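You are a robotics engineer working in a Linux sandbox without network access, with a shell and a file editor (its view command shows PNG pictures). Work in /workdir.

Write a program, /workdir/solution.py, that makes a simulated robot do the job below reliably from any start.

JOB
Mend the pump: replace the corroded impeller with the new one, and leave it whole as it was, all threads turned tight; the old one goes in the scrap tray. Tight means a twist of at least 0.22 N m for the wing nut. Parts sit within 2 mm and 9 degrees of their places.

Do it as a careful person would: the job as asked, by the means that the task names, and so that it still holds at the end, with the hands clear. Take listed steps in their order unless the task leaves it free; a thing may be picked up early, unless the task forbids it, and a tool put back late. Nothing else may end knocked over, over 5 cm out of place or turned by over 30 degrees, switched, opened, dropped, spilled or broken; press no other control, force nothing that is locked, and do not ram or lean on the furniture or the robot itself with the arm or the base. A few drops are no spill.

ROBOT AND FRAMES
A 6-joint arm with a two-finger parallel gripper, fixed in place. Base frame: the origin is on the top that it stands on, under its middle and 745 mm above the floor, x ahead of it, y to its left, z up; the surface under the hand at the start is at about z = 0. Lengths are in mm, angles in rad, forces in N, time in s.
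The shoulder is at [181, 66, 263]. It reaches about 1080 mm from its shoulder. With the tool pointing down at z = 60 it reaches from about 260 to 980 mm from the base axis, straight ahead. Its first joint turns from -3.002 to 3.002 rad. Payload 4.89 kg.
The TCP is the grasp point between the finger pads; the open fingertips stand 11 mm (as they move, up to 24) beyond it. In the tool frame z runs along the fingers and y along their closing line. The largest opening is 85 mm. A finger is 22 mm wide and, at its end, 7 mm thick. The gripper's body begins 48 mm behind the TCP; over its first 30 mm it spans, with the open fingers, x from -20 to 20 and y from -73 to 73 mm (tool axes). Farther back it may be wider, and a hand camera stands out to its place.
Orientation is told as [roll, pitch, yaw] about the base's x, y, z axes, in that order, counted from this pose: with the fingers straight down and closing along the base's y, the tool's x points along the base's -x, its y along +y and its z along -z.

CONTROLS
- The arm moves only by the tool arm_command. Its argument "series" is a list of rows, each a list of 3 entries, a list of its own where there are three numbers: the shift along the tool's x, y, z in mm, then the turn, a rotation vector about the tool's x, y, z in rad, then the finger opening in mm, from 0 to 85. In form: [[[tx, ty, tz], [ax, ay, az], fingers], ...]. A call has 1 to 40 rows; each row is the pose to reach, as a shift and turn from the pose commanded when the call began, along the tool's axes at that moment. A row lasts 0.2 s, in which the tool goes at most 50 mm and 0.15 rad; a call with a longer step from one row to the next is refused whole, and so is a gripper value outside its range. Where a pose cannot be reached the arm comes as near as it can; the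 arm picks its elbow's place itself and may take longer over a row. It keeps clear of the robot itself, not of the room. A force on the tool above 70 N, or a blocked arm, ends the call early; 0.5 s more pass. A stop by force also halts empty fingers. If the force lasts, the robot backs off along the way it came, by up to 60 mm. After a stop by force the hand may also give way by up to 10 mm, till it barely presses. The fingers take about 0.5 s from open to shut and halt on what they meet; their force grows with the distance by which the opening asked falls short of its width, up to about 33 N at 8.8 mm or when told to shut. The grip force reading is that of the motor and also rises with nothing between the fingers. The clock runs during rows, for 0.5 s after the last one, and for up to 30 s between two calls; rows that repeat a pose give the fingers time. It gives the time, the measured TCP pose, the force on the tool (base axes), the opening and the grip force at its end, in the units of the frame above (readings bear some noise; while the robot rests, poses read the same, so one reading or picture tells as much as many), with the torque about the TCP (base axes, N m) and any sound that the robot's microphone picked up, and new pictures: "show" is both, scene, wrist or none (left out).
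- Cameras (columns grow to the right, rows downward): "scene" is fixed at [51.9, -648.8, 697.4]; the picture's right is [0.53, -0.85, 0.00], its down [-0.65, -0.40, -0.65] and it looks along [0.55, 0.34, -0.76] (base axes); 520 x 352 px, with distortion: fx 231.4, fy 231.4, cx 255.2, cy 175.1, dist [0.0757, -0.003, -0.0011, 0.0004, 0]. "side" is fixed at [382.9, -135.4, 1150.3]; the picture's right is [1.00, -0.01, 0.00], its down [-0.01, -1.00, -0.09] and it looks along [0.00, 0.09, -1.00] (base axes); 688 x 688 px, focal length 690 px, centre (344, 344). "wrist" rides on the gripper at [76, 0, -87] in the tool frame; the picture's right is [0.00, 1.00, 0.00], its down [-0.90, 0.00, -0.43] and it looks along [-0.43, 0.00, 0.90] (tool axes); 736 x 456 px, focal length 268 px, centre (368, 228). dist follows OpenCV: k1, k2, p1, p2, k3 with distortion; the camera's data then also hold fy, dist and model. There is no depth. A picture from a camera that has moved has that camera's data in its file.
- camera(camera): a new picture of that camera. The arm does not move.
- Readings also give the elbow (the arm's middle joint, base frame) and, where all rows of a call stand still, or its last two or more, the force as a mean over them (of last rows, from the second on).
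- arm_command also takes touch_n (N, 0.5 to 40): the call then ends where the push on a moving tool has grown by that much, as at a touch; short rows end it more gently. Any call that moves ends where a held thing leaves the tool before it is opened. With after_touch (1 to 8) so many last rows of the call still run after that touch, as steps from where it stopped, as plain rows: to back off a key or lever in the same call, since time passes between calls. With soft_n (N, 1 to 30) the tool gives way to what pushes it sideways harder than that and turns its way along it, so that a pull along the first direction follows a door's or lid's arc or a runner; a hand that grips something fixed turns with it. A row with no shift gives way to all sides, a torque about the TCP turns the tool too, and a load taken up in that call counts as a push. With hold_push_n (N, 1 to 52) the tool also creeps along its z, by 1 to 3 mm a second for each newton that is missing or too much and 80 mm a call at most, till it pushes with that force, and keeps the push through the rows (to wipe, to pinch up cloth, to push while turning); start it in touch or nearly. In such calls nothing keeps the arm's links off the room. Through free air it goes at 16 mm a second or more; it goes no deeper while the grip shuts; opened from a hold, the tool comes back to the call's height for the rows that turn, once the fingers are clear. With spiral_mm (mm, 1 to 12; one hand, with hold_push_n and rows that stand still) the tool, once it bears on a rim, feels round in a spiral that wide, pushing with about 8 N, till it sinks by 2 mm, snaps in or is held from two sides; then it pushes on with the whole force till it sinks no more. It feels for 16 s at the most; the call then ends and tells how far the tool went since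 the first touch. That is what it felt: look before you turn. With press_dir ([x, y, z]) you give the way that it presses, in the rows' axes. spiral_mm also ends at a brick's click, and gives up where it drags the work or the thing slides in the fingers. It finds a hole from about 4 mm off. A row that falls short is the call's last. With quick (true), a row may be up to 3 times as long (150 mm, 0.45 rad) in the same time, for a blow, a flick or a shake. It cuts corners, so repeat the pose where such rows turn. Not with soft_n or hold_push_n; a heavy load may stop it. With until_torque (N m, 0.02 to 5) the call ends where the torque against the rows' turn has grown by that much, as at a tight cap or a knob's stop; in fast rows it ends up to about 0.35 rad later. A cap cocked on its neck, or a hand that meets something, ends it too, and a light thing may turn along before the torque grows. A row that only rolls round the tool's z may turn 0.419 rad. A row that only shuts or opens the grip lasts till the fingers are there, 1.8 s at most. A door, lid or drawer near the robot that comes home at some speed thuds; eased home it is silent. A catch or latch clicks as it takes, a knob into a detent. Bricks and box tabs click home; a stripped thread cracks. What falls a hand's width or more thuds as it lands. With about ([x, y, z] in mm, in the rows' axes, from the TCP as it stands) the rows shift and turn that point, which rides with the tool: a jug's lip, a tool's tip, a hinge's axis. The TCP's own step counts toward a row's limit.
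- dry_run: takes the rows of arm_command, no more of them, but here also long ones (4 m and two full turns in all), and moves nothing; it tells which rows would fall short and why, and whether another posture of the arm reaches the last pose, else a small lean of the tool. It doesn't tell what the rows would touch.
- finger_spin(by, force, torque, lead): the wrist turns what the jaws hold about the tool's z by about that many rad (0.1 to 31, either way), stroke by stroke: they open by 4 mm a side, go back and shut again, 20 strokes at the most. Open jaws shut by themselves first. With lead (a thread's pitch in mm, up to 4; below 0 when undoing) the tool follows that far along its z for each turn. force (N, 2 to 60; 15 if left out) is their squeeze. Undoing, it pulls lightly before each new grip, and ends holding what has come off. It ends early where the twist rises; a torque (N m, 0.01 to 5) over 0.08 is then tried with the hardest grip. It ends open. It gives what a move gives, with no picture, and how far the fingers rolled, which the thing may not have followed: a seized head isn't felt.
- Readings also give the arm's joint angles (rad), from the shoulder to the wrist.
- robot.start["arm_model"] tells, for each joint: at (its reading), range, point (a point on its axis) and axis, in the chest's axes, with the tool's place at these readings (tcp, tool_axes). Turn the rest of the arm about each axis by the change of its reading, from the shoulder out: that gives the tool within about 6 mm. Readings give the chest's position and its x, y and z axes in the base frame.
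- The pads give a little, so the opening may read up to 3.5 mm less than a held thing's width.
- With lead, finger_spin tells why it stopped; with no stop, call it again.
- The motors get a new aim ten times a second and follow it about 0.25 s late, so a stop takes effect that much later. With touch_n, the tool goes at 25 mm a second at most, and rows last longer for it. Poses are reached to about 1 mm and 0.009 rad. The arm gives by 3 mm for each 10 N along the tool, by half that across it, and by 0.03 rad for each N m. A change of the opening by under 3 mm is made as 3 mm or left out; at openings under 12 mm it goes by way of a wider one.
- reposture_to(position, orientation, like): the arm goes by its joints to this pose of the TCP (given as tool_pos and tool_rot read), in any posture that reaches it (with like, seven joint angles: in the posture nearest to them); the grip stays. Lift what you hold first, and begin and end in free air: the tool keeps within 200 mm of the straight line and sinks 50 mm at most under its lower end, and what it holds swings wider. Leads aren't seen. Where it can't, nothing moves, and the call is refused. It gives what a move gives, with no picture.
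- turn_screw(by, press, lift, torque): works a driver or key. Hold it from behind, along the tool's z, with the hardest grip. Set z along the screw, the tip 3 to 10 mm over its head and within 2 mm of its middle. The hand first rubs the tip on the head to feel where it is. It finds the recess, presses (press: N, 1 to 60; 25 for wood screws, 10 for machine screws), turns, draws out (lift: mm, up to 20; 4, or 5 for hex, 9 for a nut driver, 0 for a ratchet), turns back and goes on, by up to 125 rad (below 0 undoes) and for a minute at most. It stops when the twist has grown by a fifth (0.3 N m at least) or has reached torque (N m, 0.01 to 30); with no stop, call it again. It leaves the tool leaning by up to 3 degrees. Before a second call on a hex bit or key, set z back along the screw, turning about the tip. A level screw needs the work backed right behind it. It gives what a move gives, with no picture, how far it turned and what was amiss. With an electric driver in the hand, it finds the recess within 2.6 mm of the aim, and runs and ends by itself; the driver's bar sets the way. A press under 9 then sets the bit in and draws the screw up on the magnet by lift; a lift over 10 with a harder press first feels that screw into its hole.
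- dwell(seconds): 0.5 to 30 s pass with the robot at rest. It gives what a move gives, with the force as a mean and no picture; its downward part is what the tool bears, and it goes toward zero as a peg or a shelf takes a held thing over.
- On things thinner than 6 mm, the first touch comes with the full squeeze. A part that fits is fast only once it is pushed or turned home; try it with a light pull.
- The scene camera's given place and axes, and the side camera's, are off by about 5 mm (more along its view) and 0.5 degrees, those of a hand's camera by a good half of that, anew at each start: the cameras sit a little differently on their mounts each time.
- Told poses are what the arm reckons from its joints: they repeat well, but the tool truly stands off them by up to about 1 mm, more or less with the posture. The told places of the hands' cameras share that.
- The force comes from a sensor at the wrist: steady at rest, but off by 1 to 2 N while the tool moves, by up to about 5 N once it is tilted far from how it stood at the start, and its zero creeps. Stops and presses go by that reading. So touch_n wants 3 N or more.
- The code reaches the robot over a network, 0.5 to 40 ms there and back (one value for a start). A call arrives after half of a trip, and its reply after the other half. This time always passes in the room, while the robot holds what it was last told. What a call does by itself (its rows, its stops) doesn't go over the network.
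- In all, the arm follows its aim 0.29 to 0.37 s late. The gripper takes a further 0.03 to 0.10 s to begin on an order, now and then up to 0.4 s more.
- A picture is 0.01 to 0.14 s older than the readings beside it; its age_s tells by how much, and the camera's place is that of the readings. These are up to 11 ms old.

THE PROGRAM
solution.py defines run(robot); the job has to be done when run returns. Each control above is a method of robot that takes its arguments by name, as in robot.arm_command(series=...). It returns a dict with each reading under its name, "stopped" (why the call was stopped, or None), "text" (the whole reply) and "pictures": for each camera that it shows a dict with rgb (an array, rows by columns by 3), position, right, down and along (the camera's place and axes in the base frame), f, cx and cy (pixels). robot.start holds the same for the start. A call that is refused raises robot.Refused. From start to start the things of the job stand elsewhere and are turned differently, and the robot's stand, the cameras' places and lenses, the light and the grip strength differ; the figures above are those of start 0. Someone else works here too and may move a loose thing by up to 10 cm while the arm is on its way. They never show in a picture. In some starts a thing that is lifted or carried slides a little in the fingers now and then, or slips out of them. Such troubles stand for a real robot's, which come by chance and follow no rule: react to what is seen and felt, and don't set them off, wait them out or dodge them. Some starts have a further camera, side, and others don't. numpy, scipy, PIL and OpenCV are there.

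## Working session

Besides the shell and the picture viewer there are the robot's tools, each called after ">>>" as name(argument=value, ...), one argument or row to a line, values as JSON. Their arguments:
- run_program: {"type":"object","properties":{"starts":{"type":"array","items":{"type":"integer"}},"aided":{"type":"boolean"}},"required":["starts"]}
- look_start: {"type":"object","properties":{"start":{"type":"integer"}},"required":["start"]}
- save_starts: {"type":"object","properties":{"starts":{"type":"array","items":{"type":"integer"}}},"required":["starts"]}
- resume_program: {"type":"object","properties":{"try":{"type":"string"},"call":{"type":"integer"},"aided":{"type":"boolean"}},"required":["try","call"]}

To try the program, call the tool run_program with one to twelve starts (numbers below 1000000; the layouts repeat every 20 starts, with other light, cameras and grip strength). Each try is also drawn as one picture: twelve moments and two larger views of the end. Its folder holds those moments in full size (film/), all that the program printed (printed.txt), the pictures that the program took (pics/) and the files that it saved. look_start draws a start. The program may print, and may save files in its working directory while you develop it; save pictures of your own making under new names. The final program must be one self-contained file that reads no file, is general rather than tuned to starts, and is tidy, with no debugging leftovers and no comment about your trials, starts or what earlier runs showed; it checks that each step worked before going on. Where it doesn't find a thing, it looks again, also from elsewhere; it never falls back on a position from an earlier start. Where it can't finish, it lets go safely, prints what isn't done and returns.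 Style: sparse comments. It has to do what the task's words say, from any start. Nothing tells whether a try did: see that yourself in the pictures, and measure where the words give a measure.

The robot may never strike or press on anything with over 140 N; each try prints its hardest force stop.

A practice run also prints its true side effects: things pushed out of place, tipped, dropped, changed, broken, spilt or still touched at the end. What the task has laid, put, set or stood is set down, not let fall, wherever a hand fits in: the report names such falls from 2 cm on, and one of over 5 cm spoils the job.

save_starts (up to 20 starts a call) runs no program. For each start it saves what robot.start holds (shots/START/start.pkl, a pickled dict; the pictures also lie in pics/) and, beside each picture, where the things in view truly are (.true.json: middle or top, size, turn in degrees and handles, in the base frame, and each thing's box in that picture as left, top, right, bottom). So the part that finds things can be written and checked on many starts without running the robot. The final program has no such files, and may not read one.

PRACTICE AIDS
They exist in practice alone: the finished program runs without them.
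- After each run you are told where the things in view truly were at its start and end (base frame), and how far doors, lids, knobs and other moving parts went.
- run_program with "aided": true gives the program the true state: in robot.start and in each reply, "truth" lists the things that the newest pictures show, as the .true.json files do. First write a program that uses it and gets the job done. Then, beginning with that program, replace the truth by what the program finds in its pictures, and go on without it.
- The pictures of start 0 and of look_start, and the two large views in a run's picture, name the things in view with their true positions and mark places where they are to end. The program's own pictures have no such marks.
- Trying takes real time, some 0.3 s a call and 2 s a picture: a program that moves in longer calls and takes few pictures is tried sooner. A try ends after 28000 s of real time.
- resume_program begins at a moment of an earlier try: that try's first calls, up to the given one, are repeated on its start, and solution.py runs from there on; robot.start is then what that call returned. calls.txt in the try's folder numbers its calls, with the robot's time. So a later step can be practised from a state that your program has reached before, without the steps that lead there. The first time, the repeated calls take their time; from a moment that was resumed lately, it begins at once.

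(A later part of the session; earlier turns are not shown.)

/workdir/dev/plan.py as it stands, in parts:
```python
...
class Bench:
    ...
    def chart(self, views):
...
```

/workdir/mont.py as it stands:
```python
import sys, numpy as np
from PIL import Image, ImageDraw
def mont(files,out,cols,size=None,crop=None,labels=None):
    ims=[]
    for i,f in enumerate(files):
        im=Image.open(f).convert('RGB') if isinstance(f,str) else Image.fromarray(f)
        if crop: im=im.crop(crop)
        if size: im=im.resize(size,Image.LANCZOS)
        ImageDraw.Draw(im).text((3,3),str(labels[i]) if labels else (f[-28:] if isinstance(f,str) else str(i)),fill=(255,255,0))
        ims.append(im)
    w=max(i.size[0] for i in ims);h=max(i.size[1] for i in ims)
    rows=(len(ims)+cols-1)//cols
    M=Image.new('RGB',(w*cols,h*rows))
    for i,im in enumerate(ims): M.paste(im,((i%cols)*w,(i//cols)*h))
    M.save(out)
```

```bash
cd /workdir/runs/024_start17 && awk '$1>385 && $1<720' log.txt | cut -c1-220 | grep -v "dry " | head -150
```

```text
 386.2 #118   > hold cover in hand [-0.6  0.  52.9] 0.0s
 386.2 #119 fetch/lift 2  [244.5, -509.6, 63.0] [0.0, 0.0, -1.47] w 40.1 F [-0.9, 0.1, -4.7] Tz -0.02    
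 387.3 #121 run/fit 16  [290.9, -274.4, 235.2] [0.0, 0.0, -0.79] w 40.1 F [-0.7, 0.5, -4.3] Tz 0.02    d028_fit
 391.3 #121   > outline [-0.503, -0.079, 0.282, -0.003, 0.001, -0.005] share 0.76
 391.3 #121   > gauge cover in hand [-1.1 -0.1 53.2] 0.1s
 391.3 #122 run/fit 2  [289.6, -274.4, 231.8] [0.0, -0.0, -0.79] w 40.1 F [-0.1, 0.5, -4.2] Tz 0.0    
 392.5 #123 run/fit 17 {'touch_n': 6} [290.0, -274.0, 203.1] [-0.0, -0.0, -0.79] w 40.1 F [-0.4, 0.2, -2.7] Tz 0.01 stopped in row 17: the force on the tool changed by as much as was ask   
 396.5 #124 fit/release 3  [290.0, -274.0, 203.0] [-0.0, -0.0, -0.79] w 58.8 F [-0.41, 0.41, 0.26] Tz 0.02    
 398.0 #125 run/fit 5  [289.8, -274.0, 239.3] [-0.0, -0.0, -0.79] w 58.8 F [-0.2, 0.4, -0.1] Tz -0.01    d029_fit
 399.7 #125   > outline [0.343, -1.115, -0.002, -0.0, 0.0, -0.025] share 0.78
 399.7 #125   > refit cover [290.0, -274.8, 150.0] y-45.2 t0 TRUE [290.6, -274.4, 176.0] y-45.0 t0 0.1s
 399.7 #127 fetch/take 17  [454.8, -97.9, 101.8] [0.01, 0.0, -0.58] w 21.6 F [-0.7, -0.4, 0.2] Tz 0.02    d030_take
 404.7 #127   > match [454.5, -99.1, 0.0] y-33.3 t0 0.93 0.0s
 404.7 #127   > refit second wing nut [454.5, -99.1, 0.0] y-33.3 t0 TRUE [455.0, -99.0, 11.0] y-33.0 t0 0.1s
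 404.7 #128 fetch/take 10 {'touch_n': 5} [455.0, -98.8, 61.5] [0.01, 0.0, -0.58] w 21.6 F [-0.6, 0.3, 0.5] Tz 0.01    d031_take
 407.5 #128   > match [449.1, -101.2, 0.0] y59.3 t0 0.60 0.1s
 407.5 #128   > refit second wing nut None TRUE [424.0, -37.0, 11.0] y-23.0 t0 0.1s
 407.5 #129 fetch/take 3  [455.0, -98.8, 61.5] [0.01, 0.0, -0.58] w 21.6 F [-0.4, 0.12, 0.3] Tz 0.0    
 409.0 #130 fetch/take 1  [454.6, -98.5, 101.7] [0.01, 0.0, -0.58] w 21.6 F [-0.7, 0.3, 0.2] Tz -0.01    
 409.9 #130 PRINT Trying again: the second wing nut wasn't where it had been seen
 409.9 #132 search/look_round 24  [423.3, -124.1, 330.0] [0.0, 0.0, -2.48] w 84.7 F [-0.15, 0.56, 0.17] Tz 0.01    d032_look_round
 415.5 #134 search/look_round 20  [487.8, -121.2, 330.1] [0.0, 0.0, -0.58] w 84.7 F [-0.86, 0.02, 0.38] Tz 0.01    d033_look_round
 420.4 #136 search/look_round 20  [465.0, -60.5, 330.5] [0.0, 0.0, 1.32] w 84.7 F [-0.17, 0.11, 0.17] Tz 0.0    d034_look_round
 425.2 #136   > candidates second wing nut [[423.0, -39.0, 9.0], [335.0, -39.0, 9.0], [447.0, 89.0, 9.0], [211.0, 61.0, 9.0], [43.0, -207.0, 9.0], [175.0, -447.0, 9.0]] 0.5s
 425.2 #138 search/look_closely 20  [517.8, -93.8, 84.0] [0.0, -0.0, -0.52] w 84.7 F [-0.5, 0.1, 0.4] Tz 0.02    d035_look_closely
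 430.7 #140 search/look_closely 21  [422.8, -38.3, 84.7] [0.0, -0.0, -0.52] w 84.7 F [-0.6, 0.4, 0.6] Tz 0.02    d036_look_closely
 435.7 #140   > match [423.2, -37.3, 0.2] y157.2 t1 0.91 4.1s
 435.7 #140   > match [423.3, -37.5, 0.0] y156.9 t0 0.91 0.1s
 435.7 #140   > examine second wing nut [423.3, -37.5, 0.0] y156.9 t0 TRUE [424.0, -37.0, 11.0] y-23.0 t0 4.2s
 435.7 #142 fetch/take 6  [423.7, -37.7, 101.1] [0.0, 0.0, -0.41] w 22.1 F [-0.54, 0.06, 0.06] Tz 0.0    d037_take
 442.5 #142   > match [423.2, -37.6, 0.0] y155.7 t0 0.94 0.1s
 442.5 #142   > refit second wing nut [423.2, -37.6, 0.0] y155.7 t0 TRUE [424.0, -37.0, 11.0] y-23.0 t0 0.1s
 442.5 #143 fetch/take 10 {'touch_n': 5} [424.0, -37.8, 61.3] [0.0, 0.0, -0.42] w 22.1 F [-0.3, 0.5, 0.5] Tz 0.01    d038_take
 445.4 #143   > match [422.9, -37.6, 0.0] y156.5 t0 0.94 0.1s
 445.4 #143   > refit second wing nut [422.9, -37.6, 0.0] y156.5 t0 TRUE [424.0, -37.0, 11.0] y-23.0 t0 0.1s
 445.4 #144 fetch/take 7 {'touch_n': 5} [423.3, -37.5, 36.3] [0.0, 0.0, -0.42] w 22.1 F [-0.4, 0.5, 0.3] Tz 0.01    d039_take
 447.6 #144   > match [422.6, -37.4, 0.0] y157.1 t0 0.76 0.1s
 447.6 #144   > refit second wing nut [422.6, -37.4, 0.0] y157.1 t0 TRUE [424.0, -37.0, 11.0] y-23.0 t0 0.1s
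 447.6 #144   > grasp second wing nut plain  w 4 yaw -0.40 lean [0. 0. 0.]
 447.6 #145 _close_on/close_on 2  [423.3, -37.5, 36.3] [0.0, 0.0, -0.4] w 22.1 F [-0.7, 0.7, 0.3] Tz 0.01    
 448.9 #146 _close_on/close_on 3  [423.3, -37.6, 36.3] [0.0, 0.0, -0.4] w 4.1 F [-0.46, 0.22, 0.46] Tz 0.01    
 450.4 #146   > hold second wing nut in hand [ 0.7 -0.  36.3] 0.0s
 450.4 #147 fetch/lift 2  [423.0, -37.0, 45.7] [0.0, 0.0, -0.4] w 4.1 F [-0.3, 0.6, -0.5] Tz 0.0    
 451.5 #149 screw_on/start_thread 22  [422.9, -36.9, 187.6] [0.0, -0.0, -0.4] w 0.0 F [-0.3, 0.0, -0.4] Tz 0.01 stopped in row 5: the held thing left the tool; the commanded pose is    
 453.1 #150 screw_on/start_thread 0 {'seconds': 2} [423.1, -36.9, 187.6] [0.0, 0.0, -0.4] w 0.0 F [-0.35, -0.01, -0.26] Tz 0.0    
 453.1 #150 PRINT Trying again: the second wing nut slipped out
 453.1 #152 search/look_round 23  [427.9, 2.7, 329.9] [-0.0, -0.0, 1.42] w 85.2 F [-0.54, 0.07, 0.19] Tz 0.0    d040_look_round
 461.0 #154 search/look_round 20  [458.5, -54.8, 330.3] [-0.0, 0.0, -0.48] w 85.2 F [-0.19, 0.54, -0.03] Tz 0.0    d041_look_round
 465.8 #156 search/look_round 20  [393.4, -64.1, 329.8] [0.0, 0.0, -2.38] w 85.2 F [-0.55, 0.45, 0.02] Tz 0.0    d042_look_round
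 470.7 #156   > candidates second wing nut [[423.0, -11.0, 9.0], [339.0, -39.0, 9.0], [443.0, 89.0, 9.0], [395.0, 177.0, 9.0], [215.0, 61.0, 9.0], [359.0, -11.0, 9.0]] 0.5s
 470.7 #158 search/look_closely 20  [518.1, -66.0, 83.8] [-0.0, 0.0, -0.52] w 85.2 F [-0.5, -0.2, 0.2] Tz 0.02    d043_look_closely
 476.2 #160 search/look_closely 21  [421.9, -10.7, 84.5] [0.0, 0.0, -0.52] w 85.2 F [-1.2, 0.6, 0.2] Tz 0.01    d044_look_closely
 481.3 #160   > match [431.6, -23.6, 39.1] y145.8 t101 0.45 5.7s
 481.3 #160   > match [427.3, -15.8, 0.0] y40.6 t0 0.15 0.2s
 481.3 #160   > examine second wing nut None TRUE [428.0, -9.0, 6.0] y11.0 t115 5.9s
 481.3 #162 search/look_closely 19  [393.3, -133.8, 84.1] [0.0, -0.0, -1.05] w 85.2 F [-0.8, 0.2, 0.7] Tz 0.02    d045_look_closely
 492.0 #164 search/look_closely 21  [338.3, -38.9, 84.2] [0.0, 0.0, -0.52] w 85.7 F [-1.6, -1.4, 3.5] Tz 0.03    d046_look_closely
 497.0 #164   > match [346.5, -37.1, 27.2] y-19.3 t126 0.57 4.3s
 497.0 #164   > match [352.4, -26.8, 0.0] y24.7 t0 0.30 0.1s
 497.0 #164   > examine second wing nut None TRUE [428.0, -9.0, 6.0] y11.0 t115 4.5s
 497.0 #166 search/look_closely 20  [444.8, 89.5, 217.0] [0.0, 0.01, 0.0] w 85.2 F [-2.5, 0.4, 3.6] Tz 0.02 stopped in row 17: the force on the tool passed its limit at 70 N (the   d047_look_closely
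 505.7 #167 search/look_closely 1  [444.5, 89.7, 245.9] [0.0, 0.01, 0.0] w 85.2 F [-0.3, 0.3, 0.0] Tz 0.0    
 506.7 #167 PRINT Trying again: the way was blocked
 506.7 #169 search/look_round 18  [428.8, 3.0, 330.2] [0.0, -0.0, 1.42] w 85.2 F [-0.44, 0.6, -0.15] Tz 0.0    d048_look_round
 511.0 #171 search/look_round 20  [458.1, -54.5, 330.0] [0.0, 0.0, -0.48] w 85.2 F [-0.87, 0.67, 0.29] Tz 0.01    d049_look_round
 515.9 #173 search/look_round 20  [394.1, -64.5, 329.9] [0.0, 0.0, -2.37] w 85.2 F [-0.61, 0.48, 0.26] Tz 0.01    d050_look_round
 520.8 #173   > candidates second wing nut [[423.0, -11.0, 9.0], [355.0, -27.0, 9.0], [455.0, 109.0, 9.0], [375.0, 1.0, 9.0], [227.0, 65.0, 9.0], [203.0, -495.0, 9.0]] 0.6s
 520.8 #175 search/look_closely 20  [517.5, -66.0, 83.9] [0.0, 0.0, -0.53] w 85.2 F [0.3, 0.0, 0.6] Tz 0.02    d051_look_closely
 526.3 #177 search/look_closely 21  [422.6, -10.9, 84.0] [0.0, 0.0, -0.52] w 85.2 F [-1.0, -0.1, 0.1] Tz 0.02    d052_look_closely
 531.4 #177   > match [429.8, -20.2, 16.7] y-5.5 t114 0.62 5.8s
 531.4 #177   > match [429.0, -14.1, 0.0] y22.3 t0 0.37 0.1s
 531.4 #177   > examine second wing nut None TRUE [428.0, -9.0, 6.0] y11.0 t115 6.0s
 531.4 #179 search/look_closely 21  [409.7, -122.2, 84.2] [0.0, -0.0, -1.05] w 85.2 F [-0.3, -0.1, 0.7] Tz 0.02    d053_look_closely
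 542.5 #181 search/look_closely 21  [354.3, -26.7, 84.3] [0.0, -0.0, -0.52] w 85.2 F [-1.5, -1.2, 2.3] Tz 0.01    d054_look_closely
 547.6 #181   > match [361.7, -25.5, 17.3] y125.8 t105 0.56 4.4s
 547.6 #181   > match [365.1, -18.8, 0.0] y28.3 t0 0.36 0.1s
 547.6 #181   > examine second wing nut None TRUE [428.0, -9.0, 6.0] y11.0 t115 4.5s
 547.6 #183 search/look_closely 20  [455.6, 109.2, 217.1] [-0.0, 0.01, -0.0] w 85.2 F [-2.1, 0.5, 3.3] Tz 0.04 stopped in row 17: the force on the tool passed its limit at 70 N (the   d055_look_closely
 556.4 #184 search/look_closely 1  [455.4, 109.3, 246.2] [-0.0, 0.01, -0.0] w 85.2 F [-0.8, -0.1, 0.2] Tz 0.01    
 557.4 #184 PRINT Trying again: the way was blocked
 557.4 #186 search/look_round 13  [458.2, -54.6, 329.8] [0.0, 0.0, -0.47] w 85.2 F [-0.64, 0.01, 0.52] Tz 0.01    d056_look_round
 560.7 #188 search/look_round 20  [393.7, -64.0, 330.1] [0.0, 0.0, -2.38] w 85.2 F [-0.74, 0.0, -0.01] Tz 0.01    d057_look_round
 565.6 #188   > candidates second wing nut [[431.0, -11.0, 9.0], [371.0, -15.0, 9.0], [203.0, -495.0, 9.0], [547.0, -927.0, 9.0], [387.0, 17.0, 9.0], [339.0, 89.0, 9.0]] 0.4s
 565.6 #190 search/look_closely 20  [526.2, -65.9, 83.6] [0.0, 0.0, -0.52] w 85.2 F [-0.9, 0.0, 1.2] Tz 0.01    d058_look_closely
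 571.0 #192 search/look_closely 21  [430.2, -10.4, 83.8] [-0.0, 0.0, -0.52] w 85.2 F [-0.7, 0.0, 1.2] Tz 0.02    d059_look_closely
 576.0 #192   > match [430.0, -19.1, 10.8] y19.3 t112 0.84 4.3s
 576.0 #192   > match [428.3, -13.0, 0.0] y15.2 t0 0.42 0.2s
 576.0 #192   > examine second wing nut [430.0, -19.1, 11.6] y19.3 t112 TRUE [428.0, -9.0, 6.0] y11.0 t115 4.5s
 576.0 #194 fetch/take 14  [429.9, -20.1, 89.3] [0.0, 0.18, -1.39] w 53.3 F [-0.11, 0.61, 0.3] Tz 0.03    d060_take
 584.5 #194   > match [430.1, -18.6, 11.6] y19.3 t112 0.97 0.1s
 584.5 #194   > refit second wing nut [430.1, -18.6, 11.6] y19.3 t112 TRUE [428.0, -9.0, 6.0] y11.0 t115 0.1s
 584.5 #195 fetch/take 9 {'touch_n': 5} [429.0, -15.6, 68.4] [0.0, 0.18, -1.39] w 53.3 F [-0.4, -0.2, -0.1] Tz -0.01 stopped in row 8: the force on the tool changed by as much as was aske   d061_take
 586.8 #195   > match [430.2, -18.7, 11.6] y18.4 t112 0.97 0.1s
 586.8 #195   > refit second wing nut [430.2, -18.7, 11.6] y18.4 t112 TRUE [428.0, -9.0, 6.0] y11.0 t115 0.1s
 586.8 #196 fetch/take 3  [429.1, -15.6, 68.5] [0.0, 0.18, -1.39] w 53.3 F [-0.22, -0.01, 0.04] Tz 0.0    
 588.3 #197 fetch/take 1  [430.8, -22.2, 107.7] [0.0, 0.17, -1.39] w 53.3 F [0.0, 0.2, -0.1] Tz 0.0    
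 589.2 #197 PRINT Trying again: the second wing nut wasn't where it had been seen
 589.2 #199 fetch/take 33  [429.8, -20.4, 89.0] [0.0, -0.17, 1.74] w 53.3 F [-0.3, 0.3, 0.3] Tz 0.02    d062_take
 596.9 #199   > match [431.0, -20.0, 11.6] y22.9 t112 0.95 0.1s
 596.9 #199   > refit second wing nut [431.0, -20.0, 11.6] y22.9 t112 TRUE [428.0, -9.0, 6.0] y11.0 t115 0.1s
 596.9 #200 fetch/take 10 {'touch_n': 5} [428.7, -15.0, 53.8] [0.0, -0.17, 1.82] w 53.3 F [0.1, -0.1, 0.4] Tz 0.02    d063_take
 599.8 #200   > match [431.0, -20.5, 11.6] y21.9 t112 0.94 0.1s
 599.8 #200   > refit second wing nut [431.0, -20.5, 11.6] y21.9 t112 TRUE [428.0, -9.0, 6.0] y11.0 t115 0.1s
 599.8 #201 fetch/take 6 {'touch_n': 5} [428.1, -10.9, 29.0] [0.0, -0.17, 1.8] w 53.3 F [-0.1, -0.3, 0.3] Tz 0.02    d064_take
 601.9 #201   > match [430.8, -20.6, 11.6] y21.5 t112 0.94 0.1s
 601.9 #201   > refit second wing nut [430.8, -20.6, 11.6] y21.5 t112 TRUE [428.0, -9.0, 6.0] y11.0 t115 0.1s
 601.9 #201   > grasp second wing nut ODD low w 33 yaw 1.79 lean [0.17 0.04 0.  ]
 601.9 #202 _close_on/close_on 11 {'touch_n': 3} [428.0, -11.3, 21.8] [0.0, -0.17, 1.79] w 53.3 F [0.1, 0.2, 0.6] Tz 0.03 stopped in row 10: the force on the tool changed by as much as was ask   
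 604.6 #203 _close_on/close_on 2  [428.0, -11.1, 25.3] [-0.0, -0.18, 1.8] w 53.3 F [-0.2, -0.1, 0.0] Tz 0.0    
 605.7 #204 _close_on/close_on 3  [427.8, -10.3, 25.1] [-0.0, -0.18, 1.8] w 33.6 F [-0.24, -0.03, 0.14] Tz 0.01    
 607.2 #204   > hold second wing nut in hand [12.9 -0.  11.5] 0.0s
 607.2 #205 fetch/lift 2  [427.7, -10.6, 35.1] [-0.0, -0.18, 1.8] w 33.6 F [-0.5, -0.5, -0.7] Tz -0.01    
 608.3 #205   > spots second wing nut [[479.0, -63.0, 0.0], [507.0, -27.0, 0.0], [451.0, -99.0, 0.0]] 0.3s
 608.3 #207 park/set_down 40  [480.6, -63.8, 44.9] [0.0, -0.17, -0.47] w 33.6 F [-1.1, 0.3, 0.2] Tz 0.02    
 617.7 #208 park/set_down 13 {'touch_n': 3} [480.7, -63.9, 25.4] [0.0, -0.17, -0.47] w 33.6 F [-0.7, -0.2, 1.2] Tz 0.04 stopped in row 12: the force on the tool changed by as much as was ask   
 620.7 #209 set_down/release 3  [480.7, -63.9, 25.4] [0.0, -0.17, -0.47] w 52.1 F [-0.74, -0.15, 0.68] Tz 0.03    
 622.6 #210 park/set_down 6  [475.4, -60.9, 60.1] [0.0, -0.17, -0.47] w 52.1 F [-0.7, 0.2, -0.6] Tz 0.0    
 624.5 #212 fetch/take 30  [545.4, -99.8, 55.0] [-0.0, 1.04, -0.52] w 52.1 F [2.1, 0.4, 0.9] Tz 0.18    d065_take
 631.5 #212   > match [474.2, -60.1, 11.5] y-113.7 t112 0.97 0.1s
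 631.5 #212   > refit second wing nut [474.2, -60.1, 11.5] y-113.7 t112 TRUE [483.0, -64.0, 6.0] y-119.0 t115 0.1s
 631.5 #213 fetch/take 10 {'touch_n': 5} [517.0, -86.3, 38.9] [-0.0, 1.04, -0.56] w 52.1 F [1.7, 0.0, 0.0] Tz 0.13    d066_take
 634.4 #213   > match [473.9, -60.3, 11.5] y-112.8 t112 0.96 0.1s
 634.4 #213   > refit second wing nut [473.9, -60.3, 11.5] y-112.8 t112 TRUE [483.0, -64.0, 6.0] y-119.0 t115 0.1s
 634.4 #214 fetch/take 8 {'touch_n': 5} [498.6, -74.4, 25.9] [0.0, 1.04, -0.55] w 52.1 F [1.9, 0.1, 1.0] Tz 0.15    d067_take
 636.9 #214   > match [474.2, -60.3, 11.5] y-112.9 t112 0.95 0.1s
 636.9 #214   > refit second wing nut [474.2, -60.3, 11.5] y-112.9 t112 TRUE [483.0, -64.0, 6.0] y-119.0 t115 0.1s
 636.9 #214   > grasp second wing nut ODD low w 33 yaw -0.54 lean [0.54 0.89 0.  ]
 636.9 #215 _close_on/close_on 11 {'touch_n': 3} [498.7, -74.3, 19.8] [0.0, 1.04, -0.55] w 52.1 F [2.1, 0.0, 1.3] Tz 0.16 stopped in row 10: the force on the tool changed by as much as was ask   
 639.6 #216 _close_on/close_on 2  [498.7, -74.6, 21.7] [0.0, 1.04, -0.55] w 52.1 F [1.7, 0.1, 0.6] Tz 0.15    
 640.7 #217 _close_on/close_on 3  [498.7, -74.6, 21.7] [0.0, 1.04, -0.55] w 34.1 F [1.95, 0.17, 0.69] Tz 0.12    
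 642.2 #217   > hold second wing nut in hand [ 5.4 -0.  29.6] 0.0s
 642.2 #218 fetch/lift 2  [498.5, -74.6, 32.1] [0.0, 1.04, -0.55] w 34.1 F [1.9, -0.4, 0.5] Tz 0.08    
 643.3 #218   > spots second wing nut [[499.0, -75.0, 0.0], [531.0, -43.0, 0.0], [531.0, -107.0, 0.0]] 0.2s
 643.3 #226 park/set_down 31  [483.3, -79.9, 48.0] [0.0, -0.69, 0.31] w 34.1 F [-1.24, 0.01, 0.05] Tz -0.03    
 651.8 #227 park/set_down 13 {'touch_n': 3} [483.3, -80.0, 28.6] [0.0, -0.7, 0.31] w 34.1 F [-1.2, -0.9, 1.0] Tz 0.01 stopped in row 12: the force on the tool changed by as much as was ask   
 654.7 #228 set_down/release 3  [483.3, -80.0, 28.6] [-0.0, -0.7, 0.31] w 52.3 F [-1.48, -0.52, -0.2] Tz 0.02    
 656.2 #229 park/set_down 6  [461.4, -86.6, 55.4] [-0.0, -0.7, 0.31] w 52.3 F [-1.6, 0.1, -1.0] Tz -0.07    
 658.1 #231 fetch/take 25  [498.8, -74.4, 100.9] [-0.0, -0.0, -1.17] w 22.3 F [-0.95, 0.14, -0.31] Tz 0.01    d068_take
 664.5 #231   > match [497.3, -75.6, 0.0] y104.2 t0 0.94 0.1s
 664.5 #231   > refit second wing nut [497.3, -75.6, 0.0] y104.2 t0 TRUE [498.0, -75.0, 11.0] y-76.0 t0 0.1s
 664.5 #232 fetch/take 10 {'touch_n': 5} [497.2, -75.7, 60.8] [0.0, 0.0, -1.32] w 22.3 F [-0.8, 0.1, 0.3] Tz 0.03    d069_take
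 667.3 #232   > match [497.2, -75.4, 0.0] y103.9 t0 0.94 0.1s
 667.3 #232   > refit second wing nut [497.2, -75.4, 0.0] y103.9 t0 TRUE [498.0, -75.0, 11.0] y-76.0 t0 0.1s
 667.3 #233 fetch/take 7 {'touch_n': 5} [497.3, -75.4, 36.4] [0.0, 0.0, -1.32] w 22.3 F [-0.3, 0.3, 0.2] Tz 0.03    d070_take
 669.6 #233   > match [497.4, -74.8, 0.0] y104.3 t0 0.94 0.1s
 669.6 #233   > refit second wing nut [497.4, -74.8, 0.0] y104.3 t0 TRUE [498.0, -75.0, 11.0] y-76.0 t0 0.1s
 669.6 #233   > grasp second wing nut plain  w 4 yaw -1.32 lean [0. 0. 0.]
 669.6 #234 _close_on/close_on 2  [497.3, -75.4, 36.4] [0.0, 0.0, -1.32] w 22.3 F [-0.5, 0.3, 0.0] Tz 0.03    
 670.9 #235 _close_on/close_on 3  [497.2, -75.4, 35.4] [0.0, 0.0, -1.32] w 4.1 F [-0.12, 0.44, 0.21] Tz 0.03    
 672.4 #235   > hold second wing nut in hand [ 0.4 -0.  35.4] 0.0s
```

View /workdir/runs/024_start17/film.png

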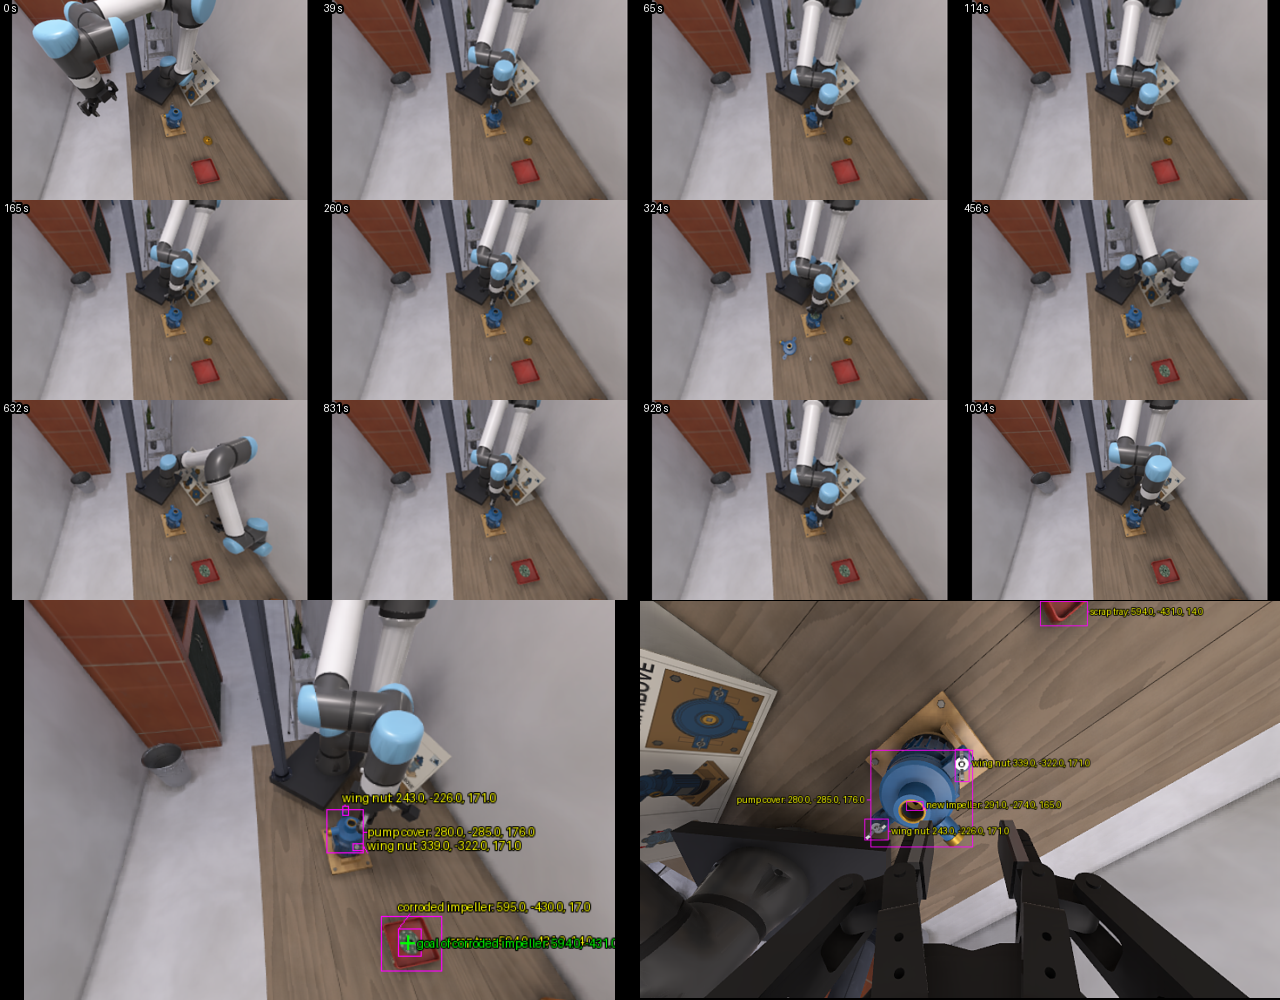

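```bash
cd /workdir && python3 -c "
from mont import mont
import glob
R='runs/024_start17/'
fs=[glob.glob(R+'d%03d*.png'%i)[0] for i in (40,41,42,43,44,45,46,47,58)]
mont(fs,'v/a.png',3,(600,372))
"; python3 -c "
from PIL import Image
Image.open('/workdir/runs/024_start17/chart.png').resize((702,702),0).save('/workdir/v/b.png')"
```

```text
(no output)
```

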